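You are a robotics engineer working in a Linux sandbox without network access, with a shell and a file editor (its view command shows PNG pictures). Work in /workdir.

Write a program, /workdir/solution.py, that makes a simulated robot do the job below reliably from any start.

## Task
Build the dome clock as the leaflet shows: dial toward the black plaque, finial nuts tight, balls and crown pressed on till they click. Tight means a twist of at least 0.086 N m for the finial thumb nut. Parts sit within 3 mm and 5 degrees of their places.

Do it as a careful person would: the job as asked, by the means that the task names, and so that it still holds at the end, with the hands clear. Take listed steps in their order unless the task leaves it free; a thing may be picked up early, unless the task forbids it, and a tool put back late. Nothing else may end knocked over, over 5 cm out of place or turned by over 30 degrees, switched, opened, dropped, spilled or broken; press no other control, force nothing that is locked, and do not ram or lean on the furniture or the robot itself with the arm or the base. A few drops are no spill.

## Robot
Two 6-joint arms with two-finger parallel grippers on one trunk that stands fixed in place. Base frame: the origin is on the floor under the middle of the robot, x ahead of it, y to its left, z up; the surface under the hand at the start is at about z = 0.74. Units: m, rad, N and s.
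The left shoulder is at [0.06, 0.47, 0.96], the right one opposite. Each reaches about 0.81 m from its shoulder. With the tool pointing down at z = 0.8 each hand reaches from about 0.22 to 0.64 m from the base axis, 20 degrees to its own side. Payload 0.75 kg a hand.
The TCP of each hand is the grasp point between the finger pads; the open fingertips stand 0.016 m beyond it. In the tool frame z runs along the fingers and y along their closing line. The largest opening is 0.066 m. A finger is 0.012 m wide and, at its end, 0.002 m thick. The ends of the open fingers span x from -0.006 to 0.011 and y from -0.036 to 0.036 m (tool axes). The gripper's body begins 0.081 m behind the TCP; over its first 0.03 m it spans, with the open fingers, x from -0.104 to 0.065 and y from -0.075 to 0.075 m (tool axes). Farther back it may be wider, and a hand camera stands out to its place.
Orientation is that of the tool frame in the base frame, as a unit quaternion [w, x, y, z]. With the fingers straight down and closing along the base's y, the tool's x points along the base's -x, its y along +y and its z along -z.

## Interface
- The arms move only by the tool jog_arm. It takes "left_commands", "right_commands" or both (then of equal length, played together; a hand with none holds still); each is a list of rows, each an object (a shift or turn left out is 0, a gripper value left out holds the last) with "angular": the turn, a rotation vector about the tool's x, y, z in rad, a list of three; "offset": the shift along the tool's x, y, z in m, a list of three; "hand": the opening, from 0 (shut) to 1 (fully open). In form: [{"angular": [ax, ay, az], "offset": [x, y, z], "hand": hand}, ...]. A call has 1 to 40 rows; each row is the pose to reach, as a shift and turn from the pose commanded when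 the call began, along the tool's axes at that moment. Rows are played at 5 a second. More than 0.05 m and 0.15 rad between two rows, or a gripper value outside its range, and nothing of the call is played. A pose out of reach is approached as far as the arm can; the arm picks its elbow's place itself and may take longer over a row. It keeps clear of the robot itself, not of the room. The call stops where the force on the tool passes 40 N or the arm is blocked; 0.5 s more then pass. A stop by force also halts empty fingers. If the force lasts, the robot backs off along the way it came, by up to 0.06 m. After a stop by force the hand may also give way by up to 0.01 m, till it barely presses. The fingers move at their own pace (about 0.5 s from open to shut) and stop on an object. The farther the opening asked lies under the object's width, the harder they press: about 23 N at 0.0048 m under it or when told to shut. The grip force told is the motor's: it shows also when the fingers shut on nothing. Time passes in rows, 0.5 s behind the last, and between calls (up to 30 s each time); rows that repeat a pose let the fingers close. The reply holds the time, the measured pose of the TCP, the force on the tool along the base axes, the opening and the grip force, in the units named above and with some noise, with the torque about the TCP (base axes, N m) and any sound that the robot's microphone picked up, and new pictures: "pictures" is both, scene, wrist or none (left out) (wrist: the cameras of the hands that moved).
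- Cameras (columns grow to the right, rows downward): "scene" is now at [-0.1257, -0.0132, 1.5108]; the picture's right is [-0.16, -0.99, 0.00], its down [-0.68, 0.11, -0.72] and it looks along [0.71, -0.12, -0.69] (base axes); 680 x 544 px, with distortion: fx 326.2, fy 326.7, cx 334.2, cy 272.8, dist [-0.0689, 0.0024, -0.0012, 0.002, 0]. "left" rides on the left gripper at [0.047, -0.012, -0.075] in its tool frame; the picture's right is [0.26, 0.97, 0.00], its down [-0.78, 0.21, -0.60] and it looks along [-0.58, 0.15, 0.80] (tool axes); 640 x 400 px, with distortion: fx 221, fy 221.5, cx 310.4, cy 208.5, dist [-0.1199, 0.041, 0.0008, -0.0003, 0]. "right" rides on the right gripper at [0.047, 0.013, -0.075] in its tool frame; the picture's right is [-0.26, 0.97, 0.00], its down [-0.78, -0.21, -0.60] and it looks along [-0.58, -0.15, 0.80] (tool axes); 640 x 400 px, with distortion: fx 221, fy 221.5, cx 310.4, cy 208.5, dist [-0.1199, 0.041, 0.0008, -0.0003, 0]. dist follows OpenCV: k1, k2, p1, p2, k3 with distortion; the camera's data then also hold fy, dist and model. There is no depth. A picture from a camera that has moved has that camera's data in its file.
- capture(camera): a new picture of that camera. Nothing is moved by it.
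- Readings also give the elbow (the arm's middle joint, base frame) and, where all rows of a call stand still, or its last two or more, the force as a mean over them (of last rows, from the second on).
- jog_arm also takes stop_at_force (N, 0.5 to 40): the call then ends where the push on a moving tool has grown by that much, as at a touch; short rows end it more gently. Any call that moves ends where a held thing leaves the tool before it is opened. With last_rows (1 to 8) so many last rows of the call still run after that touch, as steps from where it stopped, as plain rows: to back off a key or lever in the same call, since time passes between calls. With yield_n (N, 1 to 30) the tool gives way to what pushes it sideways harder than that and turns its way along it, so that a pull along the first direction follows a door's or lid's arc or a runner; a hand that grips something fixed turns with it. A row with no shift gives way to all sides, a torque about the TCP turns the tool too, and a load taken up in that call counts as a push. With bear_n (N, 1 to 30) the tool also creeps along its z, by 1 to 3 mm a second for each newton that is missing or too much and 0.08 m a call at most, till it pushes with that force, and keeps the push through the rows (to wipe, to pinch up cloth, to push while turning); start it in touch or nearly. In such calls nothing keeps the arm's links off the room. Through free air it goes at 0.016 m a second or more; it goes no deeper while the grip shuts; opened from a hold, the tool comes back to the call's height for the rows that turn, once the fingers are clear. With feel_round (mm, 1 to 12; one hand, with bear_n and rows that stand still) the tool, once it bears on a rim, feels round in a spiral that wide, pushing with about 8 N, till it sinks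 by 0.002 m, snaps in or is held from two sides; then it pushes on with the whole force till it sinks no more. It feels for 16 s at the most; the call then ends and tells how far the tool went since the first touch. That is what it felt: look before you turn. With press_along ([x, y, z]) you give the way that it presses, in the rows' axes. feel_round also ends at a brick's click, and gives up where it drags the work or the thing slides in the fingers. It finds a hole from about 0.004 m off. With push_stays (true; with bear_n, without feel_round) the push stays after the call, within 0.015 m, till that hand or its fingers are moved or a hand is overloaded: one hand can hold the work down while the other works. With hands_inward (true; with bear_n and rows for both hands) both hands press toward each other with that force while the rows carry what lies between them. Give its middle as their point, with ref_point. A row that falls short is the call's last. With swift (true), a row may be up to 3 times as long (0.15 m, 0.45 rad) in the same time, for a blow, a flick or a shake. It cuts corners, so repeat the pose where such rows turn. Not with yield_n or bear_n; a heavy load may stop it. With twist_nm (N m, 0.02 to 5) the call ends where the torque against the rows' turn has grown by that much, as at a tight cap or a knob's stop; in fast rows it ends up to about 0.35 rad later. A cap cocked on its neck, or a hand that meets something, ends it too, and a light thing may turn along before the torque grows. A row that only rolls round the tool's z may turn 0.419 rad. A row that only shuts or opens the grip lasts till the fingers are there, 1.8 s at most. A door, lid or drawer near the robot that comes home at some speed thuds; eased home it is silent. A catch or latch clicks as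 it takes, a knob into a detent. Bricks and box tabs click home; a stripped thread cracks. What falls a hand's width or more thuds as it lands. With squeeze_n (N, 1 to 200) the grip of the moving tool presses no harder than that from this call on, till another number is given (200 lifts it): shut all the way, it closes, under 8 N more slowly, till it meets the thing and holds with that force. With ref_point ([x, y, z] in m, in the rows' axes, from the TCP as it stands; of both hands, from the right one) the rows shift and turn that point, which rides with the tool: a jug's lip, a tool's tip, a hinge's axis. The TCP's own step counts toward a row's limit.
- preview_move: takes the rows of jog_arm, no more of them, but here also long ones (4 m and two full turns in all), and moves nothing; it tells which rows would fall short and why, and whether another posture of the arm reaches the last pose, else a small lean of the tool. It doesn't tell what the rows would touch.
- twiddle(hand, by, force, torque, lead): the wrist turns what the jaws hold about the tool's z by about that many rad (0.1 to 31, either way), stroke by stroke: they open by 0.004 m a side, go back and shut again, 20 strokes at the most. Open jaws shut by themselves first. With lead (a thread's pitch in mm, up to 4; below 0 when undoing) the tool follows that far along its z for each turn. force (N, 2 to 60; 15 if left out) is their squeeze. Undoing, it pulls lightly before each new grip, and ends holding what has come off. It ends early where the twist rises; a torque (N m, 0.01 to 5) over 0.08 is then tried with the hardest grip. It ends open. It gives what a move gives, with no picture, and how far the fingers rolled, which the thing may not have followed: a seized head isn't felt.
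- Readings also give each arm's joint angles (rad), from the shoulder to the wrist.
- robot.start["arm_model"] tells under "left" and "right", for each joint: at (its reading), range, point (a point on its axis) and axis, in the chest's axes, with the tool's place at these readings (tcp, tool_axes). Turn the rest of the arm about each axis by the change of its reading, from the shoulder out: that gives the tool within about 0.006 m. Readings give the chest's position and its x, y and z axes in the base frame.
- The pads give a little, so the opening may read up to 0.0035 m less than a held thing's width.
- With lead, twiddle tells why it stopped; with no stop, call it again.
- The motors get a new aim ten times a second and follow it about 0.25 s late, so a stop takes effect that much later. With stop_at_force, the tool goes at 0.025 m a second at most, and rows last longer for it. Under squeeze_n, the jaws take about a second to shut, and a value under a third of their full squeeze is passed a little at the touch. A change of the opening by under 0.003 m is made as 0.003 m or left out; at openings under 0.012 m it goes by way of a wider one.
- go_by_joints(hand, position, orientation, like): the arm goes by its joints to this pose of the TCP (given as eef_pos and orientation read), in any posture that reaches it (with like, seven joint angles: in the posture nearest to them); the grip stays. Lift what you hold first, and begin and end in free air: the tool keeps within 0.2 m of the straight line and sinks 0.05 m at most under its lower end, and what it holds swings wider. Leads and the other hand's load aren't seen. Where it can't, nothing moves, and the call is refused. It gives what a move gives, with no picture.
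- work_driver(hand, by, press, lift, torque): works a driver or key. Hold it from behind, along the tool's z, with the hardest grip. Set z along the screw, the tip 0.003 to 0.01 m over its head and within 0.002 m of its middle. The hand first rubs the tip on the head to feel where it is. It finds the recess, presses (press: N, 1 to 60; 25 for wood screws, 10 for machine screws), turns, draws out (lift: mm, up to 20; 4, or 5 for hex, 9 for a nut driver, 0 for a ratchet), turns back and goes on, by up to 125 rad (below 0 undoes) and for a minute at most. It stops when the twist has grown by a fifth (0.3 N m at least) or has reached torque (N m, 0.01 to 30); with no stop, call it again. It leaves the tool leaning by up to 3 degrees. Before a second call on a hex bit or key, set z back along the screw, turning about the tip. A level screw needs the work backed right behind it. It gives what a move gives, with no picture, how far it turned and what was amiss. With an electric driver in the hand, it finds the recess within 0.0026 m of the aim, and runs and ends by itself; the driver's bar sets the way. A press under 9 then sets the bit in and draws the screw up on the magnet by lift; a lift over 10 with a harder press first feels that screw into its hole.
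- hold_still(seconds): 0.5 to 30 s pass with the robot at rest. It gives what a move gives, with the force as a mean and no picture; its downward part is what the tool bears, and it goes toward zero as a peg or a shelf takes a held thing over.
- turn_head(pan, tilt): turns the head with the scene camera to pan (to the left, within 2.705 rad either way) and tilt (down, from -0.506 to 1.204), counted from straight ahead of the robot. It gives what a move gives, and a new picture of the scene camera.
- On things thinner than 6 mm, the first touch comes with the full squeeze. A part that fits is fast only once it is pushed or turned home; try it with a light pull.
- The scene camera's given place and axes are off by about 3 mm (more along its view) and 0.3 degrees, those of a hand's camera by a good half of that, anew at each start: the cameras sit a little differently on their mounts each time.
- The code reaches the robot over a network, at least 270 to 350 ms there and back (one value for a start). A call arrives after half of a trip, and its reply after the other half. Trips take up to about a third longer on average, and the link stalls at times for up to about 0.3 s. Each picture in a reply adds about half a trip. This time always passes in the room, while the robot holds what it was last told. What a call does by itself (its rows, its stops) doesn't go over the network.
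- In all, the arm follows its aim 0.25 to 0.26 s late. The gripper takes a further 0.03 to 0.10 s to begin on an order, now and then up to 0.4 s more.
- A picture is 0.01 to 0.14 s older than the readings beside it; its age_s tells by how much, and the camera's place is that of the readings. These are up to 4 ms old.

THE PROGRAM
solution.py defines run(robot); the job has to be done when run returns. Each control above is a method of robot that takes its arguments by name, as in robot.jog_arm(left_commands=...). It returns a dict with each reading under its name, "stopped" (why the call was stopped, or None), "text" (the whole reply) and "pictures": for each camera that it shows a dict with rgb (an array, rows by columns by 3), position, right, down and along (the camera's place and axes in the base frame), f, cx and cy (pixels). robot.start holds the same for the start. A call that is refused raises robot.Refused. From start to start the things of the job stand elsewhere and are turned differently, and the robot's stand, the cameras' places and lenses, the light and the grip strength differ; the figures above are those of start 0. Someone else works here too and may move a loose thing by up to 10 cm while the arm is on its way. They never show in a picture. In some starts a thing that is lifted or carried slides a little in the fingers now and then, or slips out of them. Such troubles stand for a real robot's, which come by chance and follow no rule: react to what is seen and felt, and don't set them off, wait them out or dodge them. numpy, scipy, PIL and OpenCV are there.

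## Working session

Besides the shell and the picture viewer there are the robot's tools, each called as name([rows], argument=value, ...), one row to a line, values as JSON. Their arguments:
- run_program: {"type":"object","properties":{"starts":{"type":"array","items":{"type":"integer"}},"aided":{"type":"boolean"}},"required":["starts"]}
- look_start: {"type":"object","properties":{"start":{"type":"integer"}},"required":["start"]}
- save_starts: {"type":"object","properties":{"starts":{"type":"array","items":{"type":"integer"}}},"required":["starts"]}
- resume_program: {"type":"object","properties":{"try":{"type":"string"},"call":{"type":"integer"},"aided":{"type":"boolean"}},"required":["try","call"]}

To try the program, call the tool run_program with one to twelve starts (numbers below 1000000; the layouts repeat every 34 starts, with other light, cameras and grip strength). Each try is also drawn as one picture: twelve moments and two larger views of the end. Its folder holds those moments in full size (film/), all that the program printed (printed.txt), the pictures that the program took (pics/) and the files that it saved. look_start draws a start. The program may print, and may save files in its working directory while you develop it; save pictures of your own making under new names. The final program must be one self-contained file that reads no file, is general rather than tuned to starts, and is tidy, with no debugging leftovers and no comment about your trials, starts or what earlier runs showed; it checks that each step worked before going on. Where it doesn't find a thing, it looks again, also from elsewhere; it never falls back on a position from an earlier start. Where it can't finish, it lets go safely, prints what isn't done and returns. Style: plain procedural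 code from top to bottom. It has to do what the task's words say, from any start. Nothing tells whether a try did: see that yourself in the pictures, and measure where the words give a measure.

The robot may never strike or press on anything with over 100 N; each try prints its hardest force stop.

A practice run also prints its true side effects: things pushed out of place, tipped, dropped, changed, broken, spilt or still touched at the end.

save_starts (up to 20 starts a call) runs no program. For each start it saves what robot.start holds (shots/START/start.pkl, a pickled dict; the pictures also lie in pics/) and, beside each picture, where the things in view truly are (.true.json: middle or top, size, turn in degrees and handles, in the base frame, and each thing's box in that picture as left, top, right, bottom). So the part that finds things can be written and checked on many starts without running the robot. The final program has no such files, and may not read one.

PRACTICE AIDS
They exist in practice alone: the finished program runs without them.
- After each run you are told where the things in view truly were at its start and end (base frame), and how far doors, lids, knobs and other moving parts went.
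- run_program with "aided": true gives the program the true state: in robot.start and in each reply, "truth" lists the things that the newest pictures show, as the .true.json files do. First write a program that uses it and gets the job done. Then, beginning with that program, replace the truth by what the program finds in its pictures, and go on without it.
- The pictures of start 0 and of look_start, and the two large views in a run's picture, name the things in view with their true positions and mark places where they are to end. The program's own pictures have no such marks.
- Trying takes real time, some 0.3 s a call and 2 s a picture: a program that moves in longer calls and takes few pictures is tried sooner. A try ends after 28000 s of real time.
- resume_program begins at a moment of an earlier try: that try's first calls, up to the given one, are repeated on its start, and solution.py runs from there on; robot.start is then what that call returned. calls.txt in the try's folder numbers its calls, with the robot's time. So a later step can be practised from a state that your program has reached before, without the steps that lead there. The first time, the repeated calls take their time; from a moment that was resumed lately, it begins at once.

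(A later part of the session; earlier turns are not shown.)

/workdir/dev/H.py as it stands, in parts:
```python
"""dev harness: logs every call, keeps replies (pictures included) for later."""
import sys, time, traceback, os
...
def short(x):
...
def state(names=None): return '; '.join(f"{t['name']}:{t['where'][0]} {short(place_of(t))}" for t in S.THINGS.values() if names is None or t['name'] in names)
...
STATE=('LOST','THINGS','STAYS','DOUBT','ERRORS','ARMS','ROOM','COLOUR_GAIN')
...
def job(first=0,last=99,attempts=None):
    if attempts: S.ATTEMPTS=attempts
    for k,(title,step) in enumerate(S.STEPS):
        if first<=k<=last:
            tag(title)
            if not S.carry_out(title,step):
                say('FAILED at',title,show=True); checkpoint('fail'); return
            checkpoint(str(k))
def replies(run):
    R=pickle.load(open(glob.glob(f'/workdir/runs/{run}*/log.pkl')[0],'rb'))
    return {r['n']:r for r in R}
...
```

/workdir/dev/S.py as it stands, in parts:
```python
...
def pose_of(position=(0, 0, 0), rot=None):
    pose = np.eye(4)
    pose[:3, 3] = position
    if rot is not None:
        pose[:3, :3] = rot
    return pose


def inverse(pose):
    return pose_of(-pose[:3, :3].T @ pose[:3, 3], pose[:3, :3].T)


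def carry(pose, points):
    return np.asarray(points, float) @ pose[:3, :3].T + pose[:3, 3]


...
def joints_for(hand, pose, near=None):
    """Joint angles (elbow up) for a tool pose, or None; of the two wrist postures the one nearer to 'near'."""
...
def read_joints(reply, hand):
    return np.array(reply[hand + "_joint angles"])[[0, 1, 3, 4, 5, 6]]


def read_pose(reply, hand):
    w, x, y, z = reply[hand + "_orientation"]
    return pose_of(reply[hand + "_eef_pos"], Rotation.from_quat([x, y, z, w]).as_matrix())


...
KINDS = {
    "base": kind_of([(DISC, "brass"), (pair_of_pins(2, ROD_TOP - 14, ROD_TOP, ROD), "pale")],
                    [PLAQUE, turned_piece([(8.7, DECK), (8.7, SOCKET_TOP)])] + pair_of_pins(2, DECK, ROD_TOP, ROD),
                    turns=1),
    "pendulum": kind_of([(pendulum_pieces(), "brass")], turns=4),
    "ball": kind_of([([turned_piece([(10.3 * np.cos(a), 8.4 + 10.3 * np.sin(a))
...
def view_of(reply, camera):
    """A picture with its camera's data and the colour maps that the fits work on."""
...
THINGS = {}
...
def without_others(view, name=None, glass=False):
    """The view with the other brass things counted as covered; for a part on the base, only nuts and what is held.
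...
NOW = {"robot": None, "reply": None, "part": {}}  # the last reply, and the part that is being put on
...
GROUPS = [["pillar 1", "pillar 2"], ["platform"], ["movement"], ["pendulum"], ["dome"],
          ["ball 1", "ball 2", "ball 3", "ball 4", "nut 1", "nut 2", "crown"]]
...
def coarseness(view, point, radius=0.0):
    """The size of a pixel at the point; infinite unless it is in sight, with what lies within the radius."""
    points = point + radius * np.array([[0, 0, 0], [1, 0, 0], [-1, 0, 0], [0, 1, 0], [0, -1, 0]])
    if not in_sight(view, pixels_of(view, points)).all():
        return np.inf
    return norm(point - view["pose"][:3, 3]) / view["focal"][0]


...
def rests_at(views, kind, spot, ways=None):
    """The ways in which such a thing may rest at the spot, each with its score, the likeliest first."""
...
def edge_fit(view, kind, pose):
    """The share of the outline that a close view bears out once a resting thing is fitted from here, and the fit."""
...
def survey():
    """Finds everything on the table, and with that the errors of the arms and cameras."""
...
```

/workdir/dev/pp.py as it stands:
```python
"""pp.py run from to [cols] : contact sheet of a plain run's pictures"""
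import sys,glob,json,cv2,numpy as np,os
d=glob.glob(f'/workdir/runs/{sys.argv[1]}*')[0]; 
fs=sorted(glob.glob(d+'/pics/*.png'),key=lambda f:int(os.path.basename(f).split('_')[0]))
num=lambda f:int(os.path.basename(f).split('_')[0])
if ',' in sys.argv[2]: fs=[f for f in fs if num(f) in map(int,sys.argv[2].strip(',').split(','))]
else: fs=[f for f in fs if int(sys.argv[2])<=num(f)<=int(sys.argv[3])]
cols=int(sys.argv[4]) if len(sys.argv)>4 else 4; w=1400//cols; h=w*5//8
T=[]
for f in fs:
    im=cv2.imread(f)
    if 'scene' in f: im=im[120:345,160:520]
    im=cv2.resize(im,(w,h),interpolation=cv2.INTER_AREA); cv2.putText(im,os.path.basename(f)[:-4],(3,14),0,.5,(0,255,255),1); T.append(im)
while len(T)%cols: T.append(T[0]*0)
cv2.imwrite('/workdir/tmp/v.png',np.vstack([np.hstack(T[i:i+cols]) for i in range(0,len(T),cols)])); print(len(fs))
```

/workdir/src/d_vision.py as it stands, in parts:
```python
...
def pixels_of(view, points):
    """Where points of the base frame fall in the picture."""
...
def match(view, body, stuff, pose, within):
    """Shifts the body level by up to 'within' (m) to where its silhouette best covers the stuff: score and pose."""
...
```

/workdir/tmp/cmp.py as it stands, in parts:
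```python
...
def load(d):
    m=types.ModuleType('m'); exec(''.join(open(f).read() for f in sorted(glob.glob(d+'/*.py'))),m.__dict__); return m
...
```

```bash
cd /workdir; cp tmp/S_047.py solution.py; cat src/e_world.py; sed -n 1,75p src/g_planning.py
```

```text
# ---------------------------------------------------------------- what is where, and the calibration

# Things by name. Each is "loose" on the table, "built" onto a host, "watched" (built, and measured anew), or in a hand.
THINGS = {}
LOST = {}  # where the things that are missing were last
STAYS = []  # each time a thing rested somewhere: its pose, the guess before, and its sightings
DOUBT = {"errors": None}
VIEW_NOISE = np.diag([0.00025] * 3 + [0.001] * 3) ** 2


def kind_named(name):
    return name.split()[0]


def known(name):
    if name not in THINGS:
        raise RuntimeError("the %s is not to be found" % kind_named(name))
    return THINGS[name]


def doubt_of(shift, turn=0.002, tilt=0.002, height=0.0003):
    return np.array([shift, shift, height, tilt, tilt, turn])


def put(name, pose, spread):
    """Notes that a thing has come to rest at about this pose."""
    stay = {"pose": pose, "guess": pose, "prior": np.diag(1 / np.square(spread)), "sightings": []}
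    STAYS.append(stay)
    thing = THINGS.setdefault(name, {"name": name, "kind": kind_named(name)})
    thing.update(stay=stay, where="loose", features=KINDS[thing["kind"]]["features"])
    return thing


def lose(thing):
    """Notes that a thing is no longer where it was; what has left a hand is taken to lie below it."""
    if thing["name"] in THINGS:
        pose = place_of(thing)
        LOST[thing["name"]] = pose if thing["where"] == "loose" else pose_of([*pose[:2, 3], TABLE])
        del THINGS[thing["name"]]


def put_disc(pose, shift):
    """Notes that the base has moved with all that is on it; only its disc is fitted till its turn is found again."""
    for thing in THINGS.values():
        if thing["where"] == "watched":
            fasten(thing, "base", place_of(thing))
    put("base", pose, doubt_of(shift))["features"] = KINDS["base"]["features"][:1]


def turn_known():
    return len(THINGS["base"]["features"]) > 1


def place_of(thing):
    if thing["where"] in HANDS:
        return tool_now(thing["where"]) @ thing["in_hand"]
    if thing["where"] == "built":
        return place_of(THINGS[thing["host"]]) @ thing["mount"]
    return thing["stay"]["pose"]


def middle_of(thing):
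    return carry(place_of(thing), outer_body(thing["kind"])["middle"])


def fasten(thing, host, pose):
    thing.update(where="built", host=host, mount=inverse(place_of(THINGS[host])) @ pose)


def built(kind):
    return [thing for thing in THINGS.values() if thing["kind"] == kind and thing["where"] in ("built", "watched")]


def riders(name):
    return [thing for thing in THINGS.values() if thing["where"] == "built" and thing["host"] == name]


def watch(name, spread):
    """Starts to measure the base, or a part on it with what that carries, anew."""
    thing = put(name, place_of(THINGS[name]), spread)
    if name != "base":
        pieces = [carry(rider["mount"], piece)
                  for rider in riders(name) for piece in outer_body(rider["kind"])["corners"]]
        body = body_of(*outer_body(thing["kind"])["corners"], *pieces)
        thing.update(where="watched", features=[(body, "any")] + thing["features"][1:])
    return thing


def error_slopes(view, point):
    """How a pose at this point, fixed to the view's camera, moves with each of the calibration's unknowns."""
    camera, eye = view["camera"], camera_pose(view)[:3, 3]

    def turns(axes, origins):
        return np.c_[np.cross(axes, point - origins), axes]

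    def shifts(axes):
        return np.c_[axes, np.zeros((3, 3))]

    if camera == "scene":
        rows, first = [shifts(np.eye(3)), turns(np.eye(3), eye)], 2 * len(ARM_SPREAD)
    else:
        tool, origins, axes = links(camera, view["joints"] + ERRORS[camera][:6])
        rows = [turns(axes, origins), shifts(np.eye(3)), turns(np.eye(3)[:2], SHOULDER[camera]),
                shifts(tool[:3, :3].T), turns(tool[:3, :3].T, eye)]
        first = HANDS.index(camera) * len(ARM_SPREAD)
    rows = np.vstack(rows)
    slopes = np.zeros((6, 2 * len(ARM_SPREAD) + 6))
    slopes[:, first:first + len(rows)] = rows.T
    return slopes


def add_sighting(thing, view, found):
    soften = np.linalg.inv(np.eye(6) + found["information"] @ VIEW_NOISE * (9 if view["camera"] == "scene" else 1))
    sighting = {key: view.get(key) for key in ("camera", "joints", "read")}
    sighting.update(relative=inverse(view["pose"]) @ found["pose"], information=soften @ found["information"],
                    pull=soften @ found["pull"])
    thing["stay"]["sightings"].append(sighting)


def stay_terms(stay):
    """The normal equations of a stay's sightings; the unknowns are a twist of its pose, then the calibration."""
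    count = 6 + 2 * len(ARM_SPREAD) + 6
    normal, pull = np.zeros((count, count)), np.zeros(count)
    normal[:6, :6], pull[:6] = stay["prior"], stay["prior"] @ twist_between(stay["pose"], stay["guess"])
    for sighting in stay["sightings"]:
        seen = camera_pose(sighting) @ sighting["relative"]
        off = twist_between(seen, stay["pose"])
        slopes = np.c_[np.eye(6), -error_slopes(sighting, seen[:3, 3])]
        tug = sighting["pull"] - sighting["information"] @ off
        weight = 1.0
        if sighting.get("tried"):
            firmness = sighting["information"] + np.diag([1e4] * 3 + [10] * 3)
            weight = 1 / (1 + tug @ np.linalg.solve(firmness, tug) / 30)
        sighting["tried"] = True
        normal += weight * slopes.T @ sighting["information"] @ slopes
        pull += weight * slopes.T @ tug
    return normal, pull


def calibrate(rounds=2):
    """Fits the arms' and cameras' errors and all resting poses to all sightings so far."""
    spread = np.concatenate(list(ERROR_SPREAD.values()))
    current = [thing["stay"] for thing in THINGS.values()]
    STAYS[:] = [stay for stay in STAYS if len(stay["sightings"]) > 1 or any(stay is other for other in current)]
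    for _ in range(rounds):
        errors = np.concatenate(list(ERRORS.values()))
        normal, pull = np.diag(1 / spread ** 2), -errors / spread ** 2
        for stay in STAYS:
            own, own_pull = stay_terms(stay)
            stay["doubt"] = np.linalg.inv(own[:6, :6])
            stay["follows"], stay["step"] = -stay["doubt"] @ own[:6, 6:], stay["doubt"] @ own_pull[:6]
            normal += own[6:, 6:] + own[6:, :6] @ stay["follows"]
            pull += own_pull[6:] - own[6:, :6] @ stay["step"]
        DOUBT["errors"] = np.linalg.inv(normal)
        step = DOUBT["errors"] @ pull
        for name, part in zip(ERRORS, np.split(errors + step, [len(ARM_SPREAD), 2 * len(ARM_SPREAD)])):
            ERRORS[name] = part
        for stay in STAYS:
            stay["pose"] = twisted(stay["pose"], stay["step"] + stay["follows"] @ step)


def doubt_in_view(thing, view):
    """The covariance of the thing's pose as this view's camera would see it."""
    stay = thing["stay"]
    if "doubt" not in stay:
        calibrate(1)
    slopes = stay["follows"] - error_slopes(view, stay["pose"][:3, 3])
    return stay["doubt"] + slopes @ DOUBT["errors"] @ slopes.T + 4 * VIEW_NOISE


def without_others(view, name=None, glass=False):
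    """The view with the other brass things counted as covered; for a part on the base, only nuts and what is held.

    With 'glass', the dome's glass and the leaflet cover what is behind them too.
    """
    others, watched = np.zeros_like(view["covered"]), name in THINGS and THINGS[name]["where"] == "watched"
    bodies = [(ROOM["stand"], np.eye(4))] if glass and ROOM["stand"] else []
    for thing in THINGS.values():
        if name == "base" and thing["kind"] == "pillar" and thing["where"] == "built":
            continue  # the rods' tips show in front of the pillars
        covers = thing["where"] in HANDS or thing["kind"] == "nut" or not watched
        if covers and thing["name"] != name and thing["kind"] not in FIXTURES:
            pose = view["tool"] @ thing["in_hand"] if thing["where"] == view["camera"] else place_of(thing)
            bodies.append((KINDS[thing["kind"]]["solid"] if glass else outer_body(thing["kind"]), pose))
    for body, pose in bodies:
        middle = carry(inverse(view["pose"]) @ pose, body["middle"])
        if middle[2] > max(0.4 * norm(middle) - body["radius"], 0.0):
            paint(view, body, pose, others)
    return dict(view, covered=view["covered"] | cv2.dilate(others, np.ones((5, 5), np.uint8)))


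def pixel_doubt(view, point, covariance):
    """How many pixels a point with this covariance may be off."""
    slope = (pixels_of(view, point + 1e-4 * np.eye(3)) - pixels_of(view, point)) / 1e-4
    return float(np.sqrt(np.linalg.eigvalsh(slope.T @ covariance @ slope)[-1]))


def measure(thing, view):
    """Fits a resting thing in the view, by its silhouette first if its place is in doubt. None if it doesn't show."""
    pose, (body, stuff) = thing["stay"]["pose"], thing["features"][0]
    middle = carry(inverse(view["pose"]) @ pose, body["middle"])
    if middle[2] < 0.45 * norm(middle):
        return None
    covariance, view = doubt_in_view(thing, view), without_others(view, thing["name"])
    doubt = pixel_doubt(view, pose[:3, 3], covariance[:3, :3])
    if doubt > 1.5 and stuff != "any":
        score, moved = match(view, body, stuff, pose, 3 * np.sqrt(np.trace(covariance[:3, :3])))
        if score > 0.45:
            pose = moved
        elif np.trace(covariance[:3, :3]) > 0.003 ** 2:
            return None
    size = body["radius"] / norm(middle) * view["focal"][0]
    reaches = [reach for reach in (12, 8, 5, 3) if reach < max(3.5, min(size / 3.5, 3 * doubt + 3))]
    return good_fit(view, thing["features"], pose, covariance, 0.6 if stuff == "any" else 0.45, reaches + [2, 2])


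def notice(view, names=None):
    """Adds a sighting for each resting thing that shows where it is expected, the large ones first."""
    seen = []
    locate(view)
    for thing in sorted(THINGS.values(), key=lambda thing: -outer_body(thing["kind"])["radius"]):
        if thing["where"] in ("loose", "watched") and (names is None or thing["name"] in names):
            found = measure(thing, view)
            if found:
                add_sighting(thing, view, found)
                seen.append(thing["name"])
                if len(seen) == 1 and norm(twist_between(thing["stay"]["pose"], found["pose"])[:3]) > 0.002:
                    calibrate()
                    locate(view)
    calibrate()
    locate(view)
    return seen


def votes(views, points, stuff="brass"):
    """For each point, how many of the views show the stuff there, and how many show the point at all."""
    shown = seen = 0
    for view in views:
        pixels = pixels_of(view, points)
        sight = in_sight(view, pixels)
        shown, seen = shown + sample(view[stuff], pixels) * sight, seen + sight
    return shown, seen


def gone(thing, view):
    """True if the view has a clear, sharp sight of the thing's place, and hardly any of it is there."""
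    body, stuff = thing["features"][0]
    points = carry(place_of(thing), np.vstack([(corners + corners.mean(0)) / 2 for corners in body["corners"]]))
    if norm(middle_of(thing) - view["pose"][:3, 3]) > (1.3 if view["camera"] == "scene" else 0.3):
        return False
    shown, seen = votes([without_others(view, thing["name"], glass=True)], points[None], stuff)
    return seen.mean() > 0.8 and shown.sum() < 0.15 * seen.sum()


# ---------------------------------------------------------------- clearance, postures and ways

ROOM = {
    "table": None,  # spots on the table within reach
    "inside": None,  # how far inside the table's edges they lie
    "sought": None,  # spots where parts are sought; the robot's stand hides the nearest of them from the head
    "shown": None,  # the pixels of the head's picture that show the table
    "leaflet": np.zeros((0, 3)),  # points on and round the leaflet
    "stand": None,  # the leaflet as a body
    "reserved": np.zeros((0, 3)),  # points where nothing is to be set down
    "coming": np.zeros((0, 3)),  # points that the clock is going to take up
    "barred": [],  # hands and tool poses at which something was in the way
}
PARKED = np.array([0.1, -0.75, 2.0, 0.0, 1.75, 0.0])
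FLIP = pose_of(rot=np.diag([-1.0, 1.0, -1.0]))


def own_body_points():
    a, z = np.meshgrid(np.arange(0, 6.28, 0.15), np.arange(0.83, 1.03, 0.02))
    radius = np.where(z < 0.92, 0.115, 0.075)
    column = np.c_[(radius * np.cos(a)).ravel(), (radius * np.sin(a)).ravel(), z.ravel()]
    x, y = np.meshgrid(np.arange(0.03, 0.171, 0.02), np.arange(-0.7, 0.7, 0.02))
    plate = np.c_[x.ravel(), y.ravel(), np.full(x.size, 0.855)]
    return np.vstack([plate, plate[x.ravel() > 0.16] - 0.03 * UP, plate[x.ravel() > 0.16] - 0.06 * UP]
                     + [column + SHOULDER[hand] * [1, 1, 0] for hand in HANDS])


OWN_BODY = own_body_points()


def obstacles(but=(), extra=()):
    """Points on everything that stands about, but for the named things; a row each for x, y and z."""
    clouds = [carry(place_of(thing), KINDS[thing["kind"]]["skin"]) for thing in THINGS.values()
              if thing["name"] not in but and thing["where"] not in HANDS]
    clouds += [carry(pose, KINDS[kind_named(name)]["skin"]) for name, pose in LOST.items() if name not in THINGS]
    return np.vstack(clouds + [ROOM["leaflet"], ROOM["coming"], OWN_BODY] + list(extra)).T.copy()


def boxed(cloud, low, high):
    return cloud.compress(((cloud > low[:, None]) & (cloud < high[:, None])).all(0), axis=1)


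def seen_from(pose, cloud):
    return pose[:3, :3].T @ (cloud - pose[:3, 3:])


def block_distance(block, cloud, limit):
    cloud = boxed(cloud, block["low"] - limit, block["high"] + limit)
    return float((block["planes"][:, :3] @ cloud + block["planes"][:, 3:]).max(0).min(initial=limit))


def height_of(block, pose):
    """How high the block's lowest corner is above the table."""
    return (block["corners"] @ pose[2, :3]).min() + pose[2, 3] - TABLE


def clearance(hand, q, opening, cloud, load=None, limit=0.02):
    """The least room (m) that fingers, hand, forearm and a load (kind, pose in the hand) have at these joint angles.

    The table counts as an obstacle for all but the fingertips and the load, which only must not enter it.
    """
    tool, origins, _ = links(hand, q + ERRORS[hand][:6])
    tool, rooms = shoulder_error(hand) @ tool, [limit]
    corners = carry(tool, HAND_BOX)
    local = seen_from(tool, boxed(cloud, corners.min(0) - limit, corners.max(0) + limit))
    for block in PALM:
        rooms += [block_distance(block, local, limit + 0.002) - 0.002, height_of(block, tool) - 0.001]
    for side in (-1, 1):
        finger = pose_of([0, side * opening / 2, 0])
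        for block in FINGER_BLOCKS[side]:
            low = height_of(block, tool @ finger) - 0.0008
            rooms += [block_distance(block, local - finger[:3, 3:], limit), limit if low > 0 else low]
    if load:
```

```bash
cd /workdir/dev; cat ed.py; sed -n 120,140p H.py; cat > ../solution.py <<'E'
import sys; sys.path.insert(0,'/workdir/dev')
from H import *
@guarded
def run(robot):
    job(0,0,attempts=2)
E
python -c "import du,H"
```

```text
def sub(p,a,b,n=1):
    p='/workdir/src/'+p+'.py'; s=open(p).read(); assert s.count(a)>=1,(p,a); open(p,'w').write(s.replace(a,b) if n==0 else s.replace(a,b,n))
def redef(p,name,text):
    """replaces a top-level function by the text ('' removes it)"""
    import re
    p='/workdir/src/'+p+'.py'; s=open(p).read(); a=s.index('def '+name+'(')
    m=re.search(r'\n\n\n(?=\S)|\Z',s[a:]); b=a+m.start()
    text=text.strip('\n')
    s=s[:a]+text+s[b:]+('\n' if b==len(s) else '') if text else s[:a]+s[b+3:]
    open(p,'w').write(s)
        if t and todo.get(t['kind'])==when: del todo[t['kind']]; return True
    def drop(hand): say('DROP',short(tool_now(hand))); S.set_opening(hand,min(.066,width_now(hand)+.008))
    def r(hand,height):
        if due(hand,'lift'): rise(hand,rng.uniform(.03,.08)); drop(hand)
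        return rise(hand,height)
    def s(hand,q):
        if due(hand,'way'): here=joints_now(hand); swing(hand,here+(q-here)*rng.uniform(.15,.6)); drop(hand)
        return swing(hand,q)
    S.rise,S.swing=r,s
def inject_deck(kinds):
    """dev only: drops parts on the base's deck"""
    start=int(os.getcwd().split('start')[-1]); rng=np.random.default_rng(start); todo=dict(kinds); bring=S.bring
    say('INJECT DECK',kinds,show=True)
    def b(thing,plan,goal):
        k=thing['kind']
        if k in todo and goal[2,3]>TABLE+.03 and len(S.built(k))>=todo[k]:
            del todo[k]; base=place_of(THINGS['base'])
            goals=[g for a in (65,90,115,245,270,295) for g in S.all_round(base@pose_of([.047*np.cos(a*DEG),.047*np.sin(a*DEG),.031]))]
            p=S.plan_carry(thing,None,goals,LIFT)
            if p:
                bring(thing,p,p['goal'])
```

run_program(starts=[426], aided=true)

```text
start 426: the program ran to its end; ended at 139 s after 50 calls; force stops 0; side effects: none; picture: runs/051_start426/film.png
truly, at the start (base frame, m): clock base middle [0.465, -0.077, 0.796], turned -162.0 degrees; pendulum middle [0.557, 0.23, 0.772], turned -126.0 degrees; clock pillar middle [0.403, 0.36, 0.783], turned -90.0 degrees; clock pillar middle [0.404, 0.304, 0.783], turned -90.0 degrees; clock platform middle [0.461, 0.326, 0.766], turned -90.0 degrees; clock movement middle [0.313, -0.365, 0.776], turned 149.0 degrees; glass dome middle [0.501, -0.303, 0.851], turned 124.0 degrees; pendulum ball middle [0.425, 0.447, 0.749], turned 54.0 degrees; pendulum ball middle [0.445, 0.058, 0.749], turned 163.0 degrees; pendulum ball middle [0.332, 0.103, 0.749], turned 83.0 degrees; pendulum ball middle [0.259, 0.11, 0.749], turned -46.0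 degrees; finial thumb nut middle [0.302, 0.055, 0.748], turned 100.0 degrees; finial thumb nut middle [0.384, 0.079, 0.748], turned -169.0 degrees; clock parts board middle [0.404, 0.275, 0.751], turned -90.0 degrees; crown block middle [0.31, -0.29, 0.749], turned -90.0 degrees; leaflet middle [0.754, 0.141, 0.873], turned -99.0 degrees
truly, at the end (base frame, m): clock base middle [0.465, -0.077, 0.796], turned -162.0 degrees; pendulum middle [0.557, 0.23, 0.772], turned -126.0 degrees; clock pillar middle [0.403, 0.36, 0.783], turned -90.0 degrees; clock pillar middle [0.404, 0.304, 0.783], turned -90.0 degrees; clock platform middle [0.461, 0.326, 0.766], turned -90.0 degrees; clock movement middle [0.313, -0.365, 0.776], turned 149.0 degrees; glass dome middle [0.501, -0.303, 0.851], turned 124.0 degrees; pendulum ball middle [0.425, 0.447, 0.749], turned 54.0 degrees; pendulum ball middle [0.445, 0.058, 0.749], turned 163.0 degrees; pendulum ball middle [0.332, 0.103, 0.749], turned 83.0 degrees; pendulum ball middle [0.259, 0.11, 0.749], turned -46.0 degrees; finial thumb nut middle [0.302, 0.055, 0.748], turned 100.0 degrees; finial thumb nut middle [0.384, 0.079, 0.748], turned -169.0 degrees; crown block middle [0.31, -0.29, 0.749], turned -90.0 degrees
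calls 50 sim 138 real 96
```

```bash
cd /workdir; grep -v 'jog_\|go_by' runs/051_start426/log.txt | cut -c1-700 | tail -40; python - <<'E'
import sys; sys.path.insert(0,'/workdir/dev')
from H import *
R=replies('051_start426')
for n,r in R.items():
    for t in r.get('truth',[]):
        if 'crown' in t['name'] and 'block' not in t['name']: print(n,list(r.get('pictures',{})),t['centre'],t['yaw'],t.get('box'))
E
```

```text
< notice 
< notice dome
< notice dome
< notice 
< notice dome
< notice 
< notice 
< notice 
< notice 
< notice dome
< find dome:l [ 500.1 -300.6  739.9]y-0.0t0.0
< notice base pendulum crown nut1 ball1 ball2 ball3
< notice base movement block nut1 ball2
< notice pillar1 pendulum nut1 ball1 ball3
< notice board platform pillar1 ball4
< notice nut1 nut2 ball1 ball2 ball3 ball4
< notice nut1 nut2 ball1 ball2 ball4
< notice nut1 nut2 ball1 ball2 ball4
< notice crown nut2 ball1 ball3 ball4
< notice nut1 ball2 ball4
< notice 
< notice nut1 nut2 ball1 ball2 ball3 ball4
< notice crown nut2 ball3
< notice ball2
< notice ball1
< notice ball1
< notice 
< notice 
< notice ball2
< notice crown nut1 nut2 ball2 ball3 ball4
< notice crown nut1 ball2
< notice nut1 nut2 ball1 ball3 ball4
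< notice ball1
< find ball 1:l [423.6 450.7 740. ]y-0.0t0.0; ball 2:l [444.3  61.3 739.8]y0.0t0.0; ball 3:l [258.1 113.2 740.1]y0.0t0.0; ball 4:l [331.1 105.6 740. ]y-0.0t0.0; nut 1:l [397.4  85.5 747.9]y56.9t90.0; nut 2:l [303.3  44.2 747.9]y-71.4t90.0; crown:l [198.5  26.8 748.6]y44.0t90.0
> check_front movement
< notice movement
< front_evidence 0.92
< check_front movement:l [ 311.6 -365.3  739.7]y149.1t0.1
CHECKPOINT 0 50 | base:l [465.2 -75.  740.7]y17.9t0.0; board:l [402.4 278.8 739.8]y-89.3t0.0; block:l [ 309.5 -288.1  740.2]y89.9t0.0; platform:l [460.  329.2 759.6]y90.5t0.0; pillar 1:l [401.7 363.9 747.9]y0.0t0.1; pillar 2:l [402.2 307.8 747.8]y-0.0t0.0; movement:l [ 311.6 -365.3  739.7]y149.1t0.1; pendulum:l [556.2 233.5 740. ]y59.1t0.0; dome:l [ 499.9 -300.3  739.8]y-0.0t0.0; ball 1:l [423.6 450.7 740. ]y-0.0t0.0; ball 2:l [444.3  61.3 739.8]y0.0t0.0; ball 3:l [258.1 113.3 740.1]y0.0t0.0; ball 4:l [331.1 105.6 740. ]y-0.0t0.0; nut 1:l [397.4  85.5 747.9]y71.8t90.0; nut 2:l [303.3  44.2 747.9]y-71.4t90.0; crown:l [198.5  26.8 748.6]y43.1t90.0
calls 50 sim 138 real 96
7 ['left'] [0.21, 0.013, 0.748] 134.0 None
8 [] [0.21, 0.013, 0.748] 134.0 None
11 ['left'] [0.21, 0.013, 0.748] 134.0 None
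12 [] [0.21, 0.013, 0.748] 134.0 None
16 ['right'] [0.21, 0.013, 0.748] 134.0 None
17 [] [0.21, 0.013, 0.748] 134.0 None
20 ['right'] [0.21, 0.013, 0.748] 134.0 None
21 [] [0.21, 0.013, 0.748] 134.0 None
39 ['left'] [0.21, 0.013, 0.748] 134.0 None
40 [] [0.21, 0.013, 0.748] 134.0 None
41 ['left'] [0.21, 0.013, 0.748] 134.0 None
42 [] [0.21, 0.013, 0.748] 134.0 None
43 [] [0.21, 0.013, 0.748] 134.0 None
44 ['right'] [0.21, 0.013, 0.748] 134.0 None
45 [] [0.21, 0.013, 0.748] 134.0 None
46 [] [0.21, 0.013, 0.748] 134.0 None
47 ['left'] [0.21, 0.013, 0.748] 134.0 None
48 [] [0.21, 0.013, 0.748] 134.0 None
49 [] [0.21, 0.013, 0.748] 134.0 None
```

```bash
cd /workdir; python dev/pp.py 047_start426 20 200 7; sed -n 1,110p src/d_vision.py
```

```text
44

# ---------------------------------------------------------------- pictures

COLOUR_GAIN = {camera: np.ones(3, np.float32) for camera in ERRORS}


def view_of(reply, camera):
    """A picture with its camera's data and the colour maps that the fits work on."""
    shot = reply["pictures"][camera]
    u, _, vt = np.linalg.svd(np.array([shot["right"], shot["down"], shot["along"]], float).T)
    view = {"camera": camera, "read": pose_of(shot["position"], u @ vt), "dist": np.array(shot["dist"], float),
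            "focal": np.array([shot["f"], shot["fy"]]), "centre": np.array([shot["cx"], shot["cy"]])}
    rgb = shot["rgb"].astype(np.float32)
    view["covered"] = np.zeros(rgb.shape[:2], np.uint8)
    if camera != "scene":
        view["joints"] = read_joints(reply, camera)
        view["read"] = pose_of(reply[camera + "_eef_pos"], u @ vt @ MOUNT[camera][:3, :3].T)
        view["opening"] = reply[camera + "_gripper_width"]
    locate(view)
    add_colour_maps(view, rgb)
    return view


def camera_pose(view):
    camera = view["camera"]
    if camera == "scene":
        return twisted(view["read"], ERRORS["scene"])
    return true_pose(camera, view["joints"], view["read"]) @ twisted(MOUNT[camera], ERRORS[camera][11:])


def locate(view):
    """Sets the view's camera pose, and what the fingers hide, by the present calibration."""
    view["pose"] = camera_pose(view)
    if view["camera"] != "scene":
        view["tool"] = true_pose(view["camera"], view["joints"], view["read"])
        fingers = np.zeros_like(view["covered"])
        for side in (-1, 1):
            paint(view, FINGER[side], view["tool"] @ pose_of([0, side * view["opening"] / 2, 0]), fingers)
        view["covered"] = cv2.dilate(fingers, np.ones((7, 7), np.uint8))


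def add_colour_maps(view, rgb):
    """Balances the colours on the green table top, then tells brass, wood and table apart."""
    soft = cv2.GaussianBlur(rgb, (0, 0), 0.7)
    red, green, blue = soft[::4, ::4].transpose(2, 0, 1)
    felt = (green > 1.1 * red) & (green > 1.03 * blue) & (blue > 0.6 * green) & (green > 35)
    if felt.mean() > 0.08:
        gain = np.array([0.8, 1.0, 0.79]) / np.median(soft[::4, ::4][felt] / green[felt][:, None], axis=0)
        COLOUR_GAIN[view["camera"]] = np.clip(gain, 0.8, 1.25).astype(np.float32)
    red, green, blue = (soft * COLOUR_GAIN[view["camera"]]).transpose(2, 0, 1)
    top = np.maximum(red, green)
    blueness = (blue + 3) / (top + 3)
    view["rgb"], view["blueness"] = rgb * COLOUR_GAIN[view["camera"]], blueness
    view["table"] = ((green > 1.1 * red) & (blueness > 0.62) & (blueness < 0.95)).astype(np.float32)
    view["wood"] = ((red > 1.18 * green) & (blueness > 0.42) & (blueness < 0.68) & (red > 45)).astype(np.float32)
    span = int(np.clip(0.017 * view["focal"][0] / (view["pose"][2, 3] - TABLE), 6, 40))
    woody = (cv2.blur(view["wood"], (span, span)) > 0.85).astype(np.uint8)
    woody = cv2.dilate(woody, np.ones((2 * span + 3,) * 2, np.uint8))
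    deep = np.clip((0.50 - blueness) / 0.1, 0, 1) * (top > 22)
    glint = (green > 150) & (red < 1.2 * green) & (red > green) & (green - blue > 50)
    warm = np.clip((red / (green + 1) - 0.96) / 0.1, 0, 1) * (blueness < 0.7) * (top > 35) * (woody == 0)
    view["brass"] = np.maximum(np.maximum(deep, warm), glint).astype(np.float32)
    white = (red > 0.95 * green) & (blueness > 0.68) & (top > 70)
    view["works"] = cv2.morphologyEx(np.maximum(view["brass"], white), cv2.MORPH_CLOSE, np.ones((3, 3)))


def pixels_of(view, points):
    """Where points of the base frame fall in the picture."""
    local = carry(inverse(view["pose"]), points)
    depth = np.maximum(local[..., 2], 0.3 * np.hypot(local[..., 0], local[..., 1]) + 1e-6)
    x, y = local[..., 0] / depth, local[..., 1] / depth
    k1, k2, p1, p2, k3 = view["dist"]
    r2 = x * x + y * y
    capped = np.minimum(r2, 3.5)
    scale = 1 + capped * (k1 + capped * (k2 + capped * k3))
    return view["centre"] + view["focal"] * np.stack([x * scale + 2 * p1 * x * y + p2 * (r2 + 2 * x * x),
                                                      y * scale + p1 * (r2 + 2 * y * y) + 2 * p2 * x * y], -1)


def rays_of(view, pixels):
    """The directions in the base frame that pixels look along."""
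    seen = (np.asarray(pixels, float) - view["centre"]) / view["focal"]
    k1, k2, p1, p2, k3 = view["dist"]
    x, y = seen[..., 0], seen[..., 1]
    for _ in range(12):
        r2 = x * x + y * y
        scale = 1 + r2 * (k1 + r2 * (k2 + r2 * k3))
        x, y = ((seen[..., 0] - 2 * p1 * x * y - p2 * (r2 + 2 * x * x)) / scale,
                (seen[..., 1] - p1 * (r2 + 2 * y * y) - 2 * p2 * x * y) / scale)
    return unit(np.stack([x, y, np.ones_like(x)], -1) @ view["pose"][:3, :3].T)


def points_at_height(view, pixels, height):
    rays, eye = rays_of(view, pixels), view["pose"][:3, 3]
    return eye + rays * ((height - eye[2]) / np.minimum(rays[..., 2], -0.02))[..., None]


def paint(view, body, pose, canvas, origin=(0, 0), zoom=1):
    """Fills the body's silhouette into the canvas, whose top left pixel is the picture's pixel 'origin'."""
    ends, _, owner = sight_planes(body, carry(inverse(pose), view["pose"][:3, 3]))
    share = np.linspace(0, 1, 2 if body["radius"] < 0.04 else 6)[:, None]
    points = ends[:, None, 0] * (1 - share) + ends[:, None, 1] * share
    pixels = np.clip((pixels_of(view, carry(pose, points)) - origin + 0.5) * zoom - 0.5, -4000, 4000)
    for number in np.unique(owner):
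        ring = pixels[owner == number].reshape(-1, 2)
        offsets = ring - ring.mean(0)
        ring = ring[np.argsort(np.arctan2(offsets[:, 1], offsets[:, 0]))]
        cv2.fillPoly(canvas, [np.round(ring * 16).astype(np.int32)], 1, shift=4)
    return canvas
```

View /workdir/tmp/v.png

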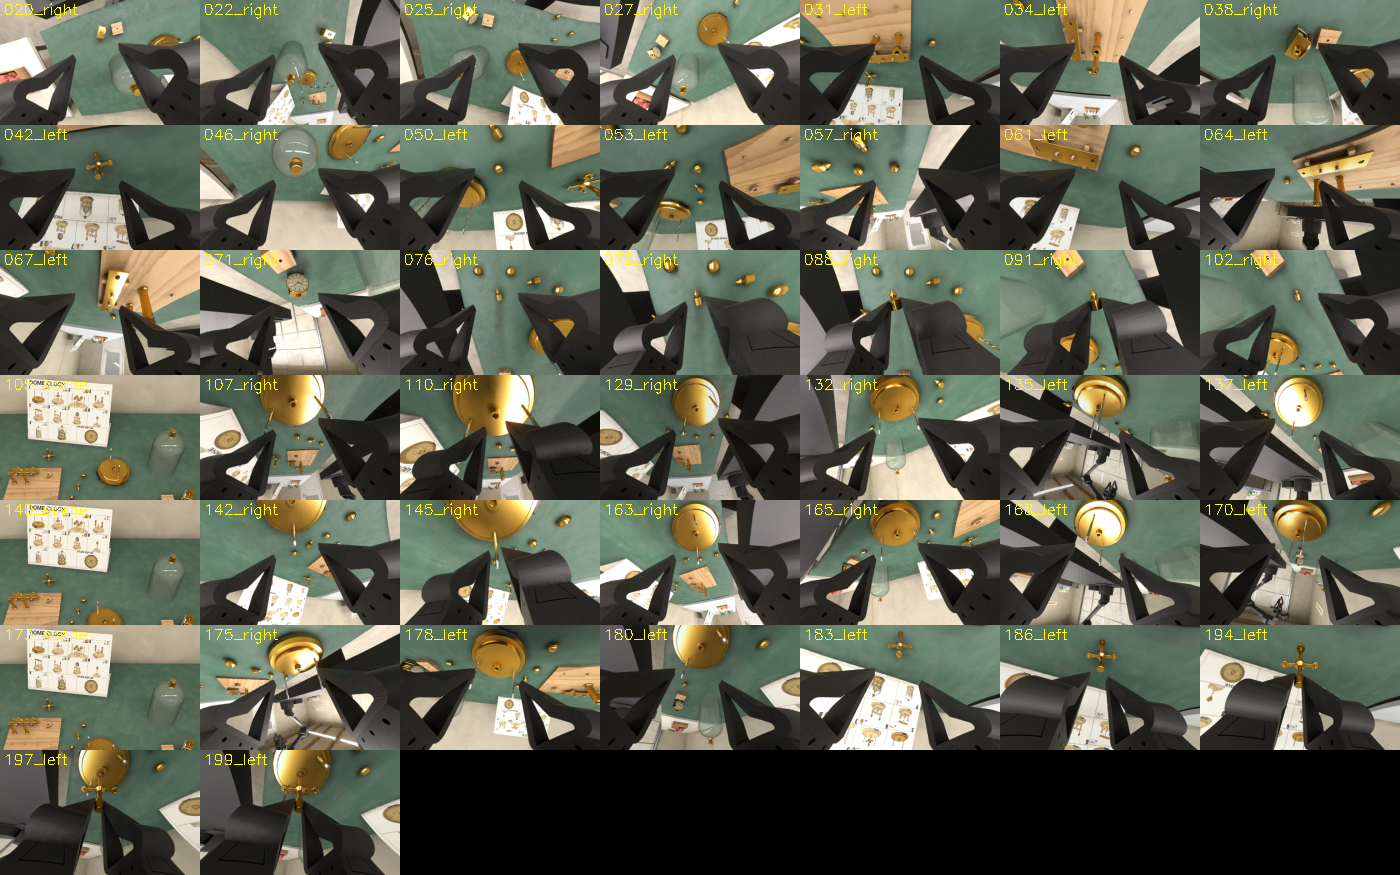

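```bash
cd /workdir; cat runs/047_start426/pics/064_left.json; cat > dev/replay.py <<'E'
"""replays the survey of a plain run from its pictures"""
import sys; sys.path.insert(0,'/workdir/dev')
from H import *
import json
from scipy.spatial.transform import Rotation
R0=replies('051_start426')
def nominal(h):
    r=next(r for r in R0.values() if h in r.get('pictures',{})); p=r['pictures'][h]
    return inverse(read_pose(r,h))@pose_of(p['position'],np.array([p['right'],p['down'],p['along']],float).T)
def reply_of(f,prev):
    cam=f.split('_')[-1][:-4]; p=json.load(open(f[:-4]+'.json')); p['rgb']=cv2.imread(f)[...,::-1].copy()
    r=dict(prev,pictures={cam:p})
    if cam!='scene':
        u,_,vt=np.linalg.svd(np.array([p['right'],p['down'],p['along']],float).T)
        m=nominal(cam); a,_,b=np.linalg.svd(m[:3,:3]); m[:3,:3]=a@b
        tool=pose_of(p['position'],u@vt)@inverse(m); q=joints_for(cam,tool)
        x,y,z,w=Rotation.from_matrix(tool[:3,:3]).as_quat()
        r.update({cam+'_eef_pos':tool[:3,3],cam+'_orientation':[w,x,y,z],cam+'_joint angles':np.insert(q,2,0),cam+'_gripper_width':.066})
    return cam,r
def setup(run,first=1):
    fs=sorted(glob.glob(f'/workdir/runs/{run}*/pics/*.png'),key=lambda f:int(os.path.basename(f).split('_')[0]))
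    fs=[f for f in fs if int(os.path.basename(f).split('_')[0])>=first]
    S.NOW['reply']=R0[0]
    def nxt(*a):
        f=fs.pop(0); cam,S.NOW['reply']=reply_of(f,S.NOW['reply']); v=view_of(S.NOW['reply'],cam); v['n']=os.path.basename(f)[:-4]; print('  pic',v['n']); return v
    S.look_from=S.overview=nxt; S.play=lambda *a,**k:True; S.aim_of=lambda h:np.eye(4)
E
cat > tmp/rp1.py <<'E'
import sys; sys.path.insert(0,'/workdir/dev')
from replay import *
setup(sys.argv[1])
f=S.find; lk=S.likeliest; rec=[]
def likeliest(v,k,s):
    o=lk(v,k,s); rec.append((k,s,o[0])); return o
S.likeliest=likeliest
def find(names,views):
    rec.clear(); f(names,views)
    if 'crown' in names:
        T={}
        for k,s,sc in rec: T.setdefault(tuple(np.round(s*1e3).astype(int).tolist()),{})[k]=round(float(sc),2)
        for s,d in T.items(): print('    ',s,d)
        pickle.dump((views,{k:getattr(S,k) for k in STATE}),open('/workdir/tmp/rp1.pkl','wb'))
    print('find',state(names))
S.find=find
S.survey()
E
python tmp/rp1.py 047_start426 2>&1 | tail -90 | cut -c1-420
```

```text
{"position": [0.5661, 0.3209, 0.8578], "right": [-0.4678, -0.8808, -0.0729], "down": [-0.4056, 0.1407, 0.9031], "along": [-0.7853, 0.4521, -0.423], "f": 221.0, "cx": 310.4, "cy": 208.5, "fy": 221.5, "dist": [-0.1199, 0.041, 0.0008, -0.0003, 0], "model": "radial", "age_s": 0.026}     (212, 12) {'ball': 0.45, 'crown': 0.52, 'nut': 0.53}
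     (311, -273) {'ball': 0.29, 'crown': 0.32, 'nut': 0.32}
     (290, -276) {'ball': 0.32, 'crown': 0.34, 'nut': 0.34}
     (392, 186) {'ball': 0.24, 'crown': 0.27, 'nut': 0.25}
     (389, 228) {'ball': 0.13, 'crown': 0.15, 'nut': 0.16}
     (479, 393) {'ball': 0.57, 'crown': 0.57, 'nut': 0.6}
     (482, 300) {'ball': 0.3, 'crown': 0.35, 'nut': 0.36}
     (482, 339) {'ball': 0.2, 'crown': 0.3, 'nut': 0.27}
     (326, 276) {'ball': 0.11, 'crown': 0.15, 'nut': 0.13}
     (335, 219) {'ball': 0.03, 'crown': 0.05, 'nut': 0.05}
find ball 1:l [257.7 113.8 740. ]y0.0t0.0; ball 2:l [330.8 106.2 740. ]y0.0t0.0; ball 3:l [444.4  62.  740. ]y-0.0t0.0; ball 4:l [423.1 451.9 740. ]y0.0t0.0; nut 1:l [486.1 392.9 756. ]y-176.5t90.0; nut 2:l [397.   85.6 747.9]y10.0t90.0; crown:l [299.5  70.2 748.4]y80.1t90.0
  pic 031_left
  pic 034_left
find pillar 1:l [401.2 364.6 748. ]y0.0t0.0; pillar 2:l [401.9 308.4 747.9]y-0.0t0.0
  pic 038_right
find movement:l [ 312.1 -365.7  739.8]y149.1t0.1
  pic 042_left
find pendulum:l [555.7 233.6 739.8]y55.5t0.0
  pic 046_right
find dome:l [ 500.7 -301.1  739.8]y-0.0t0.0
  pic 050_left
  pic 053_left
  pic 057_right
  pic 061_left
     (443, 63) {'ball': 1.13, 'crown': 0.42, 'nut': 0.54}
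     (332, 105) {'ball': 1.19, 'crown': 0.37, 'nut': 0.5}
     (257, 114) {'ball': 1.12, 'crown': 0.63, 'nut': 0.66}
     (389, 84) {'ball': 0.49, 'crown': 0.65, 'nut': 1.03}
     (302, 51) {'ball': 0.31, 'crown': 0.56, 'nut': 0.91}
     (425, 453) {'ball': 1.21, 'crown': 0.47, 'nut': 0.53}
     (215, 12) {'ball': 0.42, 'crown': 0.46, 'nut': 0.47}
     (308, -303) {'ball': 0.22, 'crown': 0.25, 'nut': 0.24}
     (326, -273) {'ball': 0.3, 'crown': 0.32, 'nut': 0.34}
     (311, -273) {'ball': 0.25, 'crown': 0.26, 'nut': 0.26}
     (290, -306) {'ball': -0.03, 'crown': 0.01, 'nut': 0.01}
     (290, -276) {'ball': -0.08, 'crown': -0.07, 'nut': -0.03}
     (473, 393) {'ball': 0.33, 'crown': 0.37, 'nut': 0.4}
     (482, 366) {'ball': 0.19, 'crown': 0.31, 'nut': 0.26}
     (392, 183) {'ball': -0.5, 'crown': 0.05, 'nut': 0.05}
     (323, 312) {'ball': -0.3, 'crown': -0.2, 'nut': -0.2}
     (482, 294) {'ball': 0.27, 'crown': 0.37, 'nut': 0.35}
     (386, 243) {'ball': -0.32, 'crown': -0.29, 'nut': -0.25}
     (389, 228) {'ball': -0.53, 'crown': -0.47, 'nut': -0.53}
     (326, 273) {'ball': -0.35, 'crown': -0.28, 'nut': -0.23}
find ball 1:l [423.4 450.9 740. ]y0.0t0.0; ball 2:l [331.1 105.9 740. ]y-0.0t0.0; ball 3:l [444.5  61.5 739.7]y0.0t0.0; ball 4:l [257.9 113.4 740.1]y0.0t0.0; nut 1:l [397.2  85.6 747.9]y-7.9t90.0; nut 2:l [303.5  44.4 747.9]y-73.4t90.0; crown:l [200.4  28.9 748.2]y127.9t90.0
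  pic 064_left
     (332, 105) {'ball': 1.19, 'crown': 0.38, 'nut': 0.5}
     (446, 63) {'ball': 1.17, 'crown': 0.42, 'nut': 0.55}
     (257, 114) {'ball': 1.11, 'crown': 0.66, 'nut': 0.64}
     (389, 84) {'ball': 0.47, 'crown': 0.66, 'nut': 1.02}
     (425, 450) {'ball': 1.21, 'crown': 0.47, 'nut': 0.54}
     (302, 51) {'ball': 0.32, 'crown': 0.54, 'nut': 0.91}
     (215, 12) {'ball': 0.43, 'crown': 0.44, 'nut': 0.46}
     (479, 324) {'ball': 0.35, 'crown': 0.51, 'nut': 0.51}
     (308, -303) {'ball': 0.22, 'crown': 0.25, 'nut': 0.24}
     (311, -273) {'ball': 0.25, 'crown': 0.25, 'nut': 0.26}
     (326, -273) {'ball': 0.29, 'crown': 0.32, 'nut': 0.33}
     (293, -309) {'ball': -0.03, 'crown': -0.0, 'nut': 0.0}
     (290, -279) {'ball': -0.1, 'crown': -0.07, 'nut': -0.08}
     (152, 201) {'ball': 0.24, 'crown': 0.29, 'nut': 0.28}
     (389, 228) {'ball': -0.44, 'crown': -0.41, 'nut': -0.39}
     (386, 240) {'ball': -0.32, 'crown': -0.26, 'nut': -0.24}
     (470, 393) {'ball': 0.23, 'crown': 0.26, 'nut': 0.31}
     (392, 183) {'ball': 0.04, 'crown': 0.05, 'nut': 0.05}
     (398, 321) {'ball': -0.4, 'crown': -0.38, 'nut': 0.15}
     (326, 315) {'ball': -0.29, 'crown': -0.18, 'nut': -0.2}
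find ball 1:l [423.5 450.9 739.9]y0.0t0.0; ball 2:l [331.  105.9 740. ]y-0.0t0.0; ball 3:l [444.4  61.5 739.7]y0.0t0.0; ball 4:l [257.8 113.5 740. ]y0.0t0.0; nut 1:l [397.1  85.6 747.9]y14.5t90.0; nut 2:l [303.3  44.5 747.9]y-72.4t90.0; crown:l [498.2 315.6 756.4]y120.0t90.0
  pic 067_left
     (332, 105) {'ball': 1.18, 'crown': 0.38, 'nut': 0.5}
     (446, 63) {'ball': 1.15, 'crown': 0.43, 'nut': 0.54}
     (257, 114) {'ball': 1.08, 'crown': 0.65, 'nut': 0.64}
     (425, 450) {'ball': 1.2, 'crown': 0.49, 'nut': 0.54}
     (389, 84) {'ball': 0.45, 'crown': 0.68, 'nut': 1.03}
     (302, 51) {'ball': 0.31, 'crown': 0.55, 'nut': 0.9}
     (215, 12) {'ball': 0.43, 'crown': 0.44, 'nut': 0.48}
     (479, 327) {'ball': 0.37, 'crown': 0.48, 'nut': 0.48}
     (308, -303) {'ball': 0.22, 'crown': 0.25, 'nut': 0.24}
     (311, -273) {'ball': 0.25, 'crown': 0.25, 'nut': 0.26}
     (326, -273) {'ball': 0.29, 'crown': 0.32, 'nut': 0.33}
     (290, -282) {'ball': -0.15, 'crown': -0.1, 'nut': -0.11}
     (389, 228) {'ball': -0.48, 'crown': -0.4, 'nut': -0.39}
     (386, 240) {'ball': -0.34, 'crown': -0.26, 'nut': -0.25}
     (470, 393) {'ball': 0.23, 'crown': 0.27, 'nut': 0.31}
     (392, 183) {'ball': 0.04, 'crown': 0.05, 'nut': 0.05}
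     (398, 321) {'ball': -0.42, 'crown': 0.25, 'nut': 0.17}
     (404, 294) {'ball': 0.0, 'crown': -0.51, 'nut': -0.44}
     (326, 315) {'ball': -0.32, 'crown': -0.18, 'nut': -0.16}
     (443, 288) {'ball': 0.24, 'crown': 0.24, 'nut': 0.23}
find ball 1:l [423.4 450.9 739.9]y0.0t0.0; ball 2:l [331.  105.9 740. ]y-0.0t0.0; ball 3:l [444.4  61.5 739.7]y0.0t0.0; ball 4:l [257.7 113.5 740. ]y0.0t0.0; nut 1:l [397.1  85.6 747.9]y9.5t90.0; nut 2:l [303.3  44.4 747.9]y-72.8t90.0; crown:l [492.4 320.7 756.4]y120.0t90.0
  pic 071_right
```

```bash
cd /workdir; cat > tmp/rp2.py <<'E'
import sys; sys.path.insert(0,'/workdir/dev')
from H import *
views,d=pickle.load(open('/workdir/tmp/rp1.pkl','rb'))
for k,v in d.items():
    o=getattr(S,k)
    if isinstance(o,list): o[:]=v
    else: o.clear(); o.update(v)
for n in S.GROUPS[-1]: S.THINGS.pop(n,None)
clear=[S.without_others(v,glass=True) for v in views]
spot=np.array([.212,.014]); opts=S.rests_at(clear,'crown',spot); pose=opts[0][1]; print([(round(s,2),short(p)) for s,p in opts[:4]])
body,stuff=S.KINDS['crown']['features'][0]; T=[]
sizes=np.array([S.coarseness(v,carry(pose,body['middle'])) for v in clear])
for k in np.argsort(sizes)[:6]:
    if sizes[k]==np.inf: break
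    v=clear[k]; print(v['n'],round(sizes[k]*1e3,2),S.coarseness(v,carry(pose,body['middle']),.018),round(S.match(v,body,stuff,pose,.006+.2*body['radius'])[0],2),round(S.edge_fit(v,'crown',pose)[0],2))
    c=S.pixels_of(v,np.array([.21,.014,.748])).astype(int); im=np.pad(v['rgb'][...,::-1]*(1-.4*v['covered'][...,None]),((60,60),(60,60),(0,0)))[c[1]:c[1]+120,c[0]:c[0]+120]
    b=np.pad(v['brass'],60)[c[1]:c[1]+120,c[0]:c[0]+120]
    T.append(cv2.resize(np.vstack([im,np.dstack([b]*3)*255]).clip(0,255).astype(np.uint8),None,fx=2,fy=2))
cv2.imwrite('/workdir/tmp/v.png',np.hstack(T))
E
python tmp/rp2.py; sed -n 110,250p src/d_vision.py | sed -n '/^def match/,/^def /p'
```

```text
[(np.float64(0.53), '[204.   29.2 748.4]y-60.0t90.0'), (np.float64(0.51), '[197.4  22.9 748.4]y-30.0t90.0'), (np.float64(0.5), '[222.2  -2.4 748.4]y120.0t90.0'), (np.float64(0.5), '[228.3   3.6 748.4]y150.0t90.0')]
013_left 1.97 0.0019730994466768377 0.7 0.68
025_right 2.05 0.002049766581537956 0.67 0.78
006_scene 2.19 0.0021897913510043844 0.25 0.27
def match(view, body, stuff, pose, within):
    """Shifts the body level by up to 'within' (m) to where its silhouette best covers the stuff: score and pose."""
    middle = carry(pose, body["middle"])
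    centre = pixels_of(view, middle)
    slope = (pixels_of(view, middle + 1e-3 * np.eye(3)) - centre) / 1e-3
    scale = np.linalg.norm(slope, axis=1).max()
    if not in_picture(view, centre, -0.4 * body["radius"] * scale):
        return -1.0, pose
    zoom = min(1.0, 24 / (body["radius"] * scale))
    half, slack = int(1.5 * body["radius"] * scale * zoom) + 4, int(within * scale * zoom) + 1
    origin = centre - half / zoom + 0.5 / zoom - 0.5
    inner = paint(view, body, pose, np.zeros((2 * half, 2 * half), np.uint8), origin, zoom)
    width = 2 * int(np.clip(0.25 * body["radius"] * scale * zoom, 2, 6)) + 1
    ring = cv2.dilate(inner, cv2.getStructuringElement(cv2.MORPH_ELLIPSE, (width, width))) - inner
    steps = (np.arange(2 * (half + slack)) - slack + 0.5) / zoom - 0.5
    pixels = origin + np.stack(np.meshgrid(steps, steps), -1)
    visible = in_sight(view, pixels, 0).astype(np.float32)
    shown = sample(view[stuff], pixels) * visible
    hit, area, spill, rim = [cv2.matchTemplate(image, shape.astype(np.float32), cv2.TM_CCORR)
                             for shape in (inner, ring) for image in (shown, visible)]
    score = hit / np.maximum(area, 0.55 * inner.sum() + 1) - spill / np.maximum(rim, 0.3 * ring.sum() + 1)
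    row, column = np.unravel_index(score.argmax(), score.shape)
    shift = np.linalg.solve(slope[:2] @ slope[:2].T + (0.1 * scale) ** 2 * np.eye(2),
                            slope[:2] @ (np.array([column, row]) - slack) / zoom)
    return float(score.max()), shifted(pose, [*shift, 0])
```

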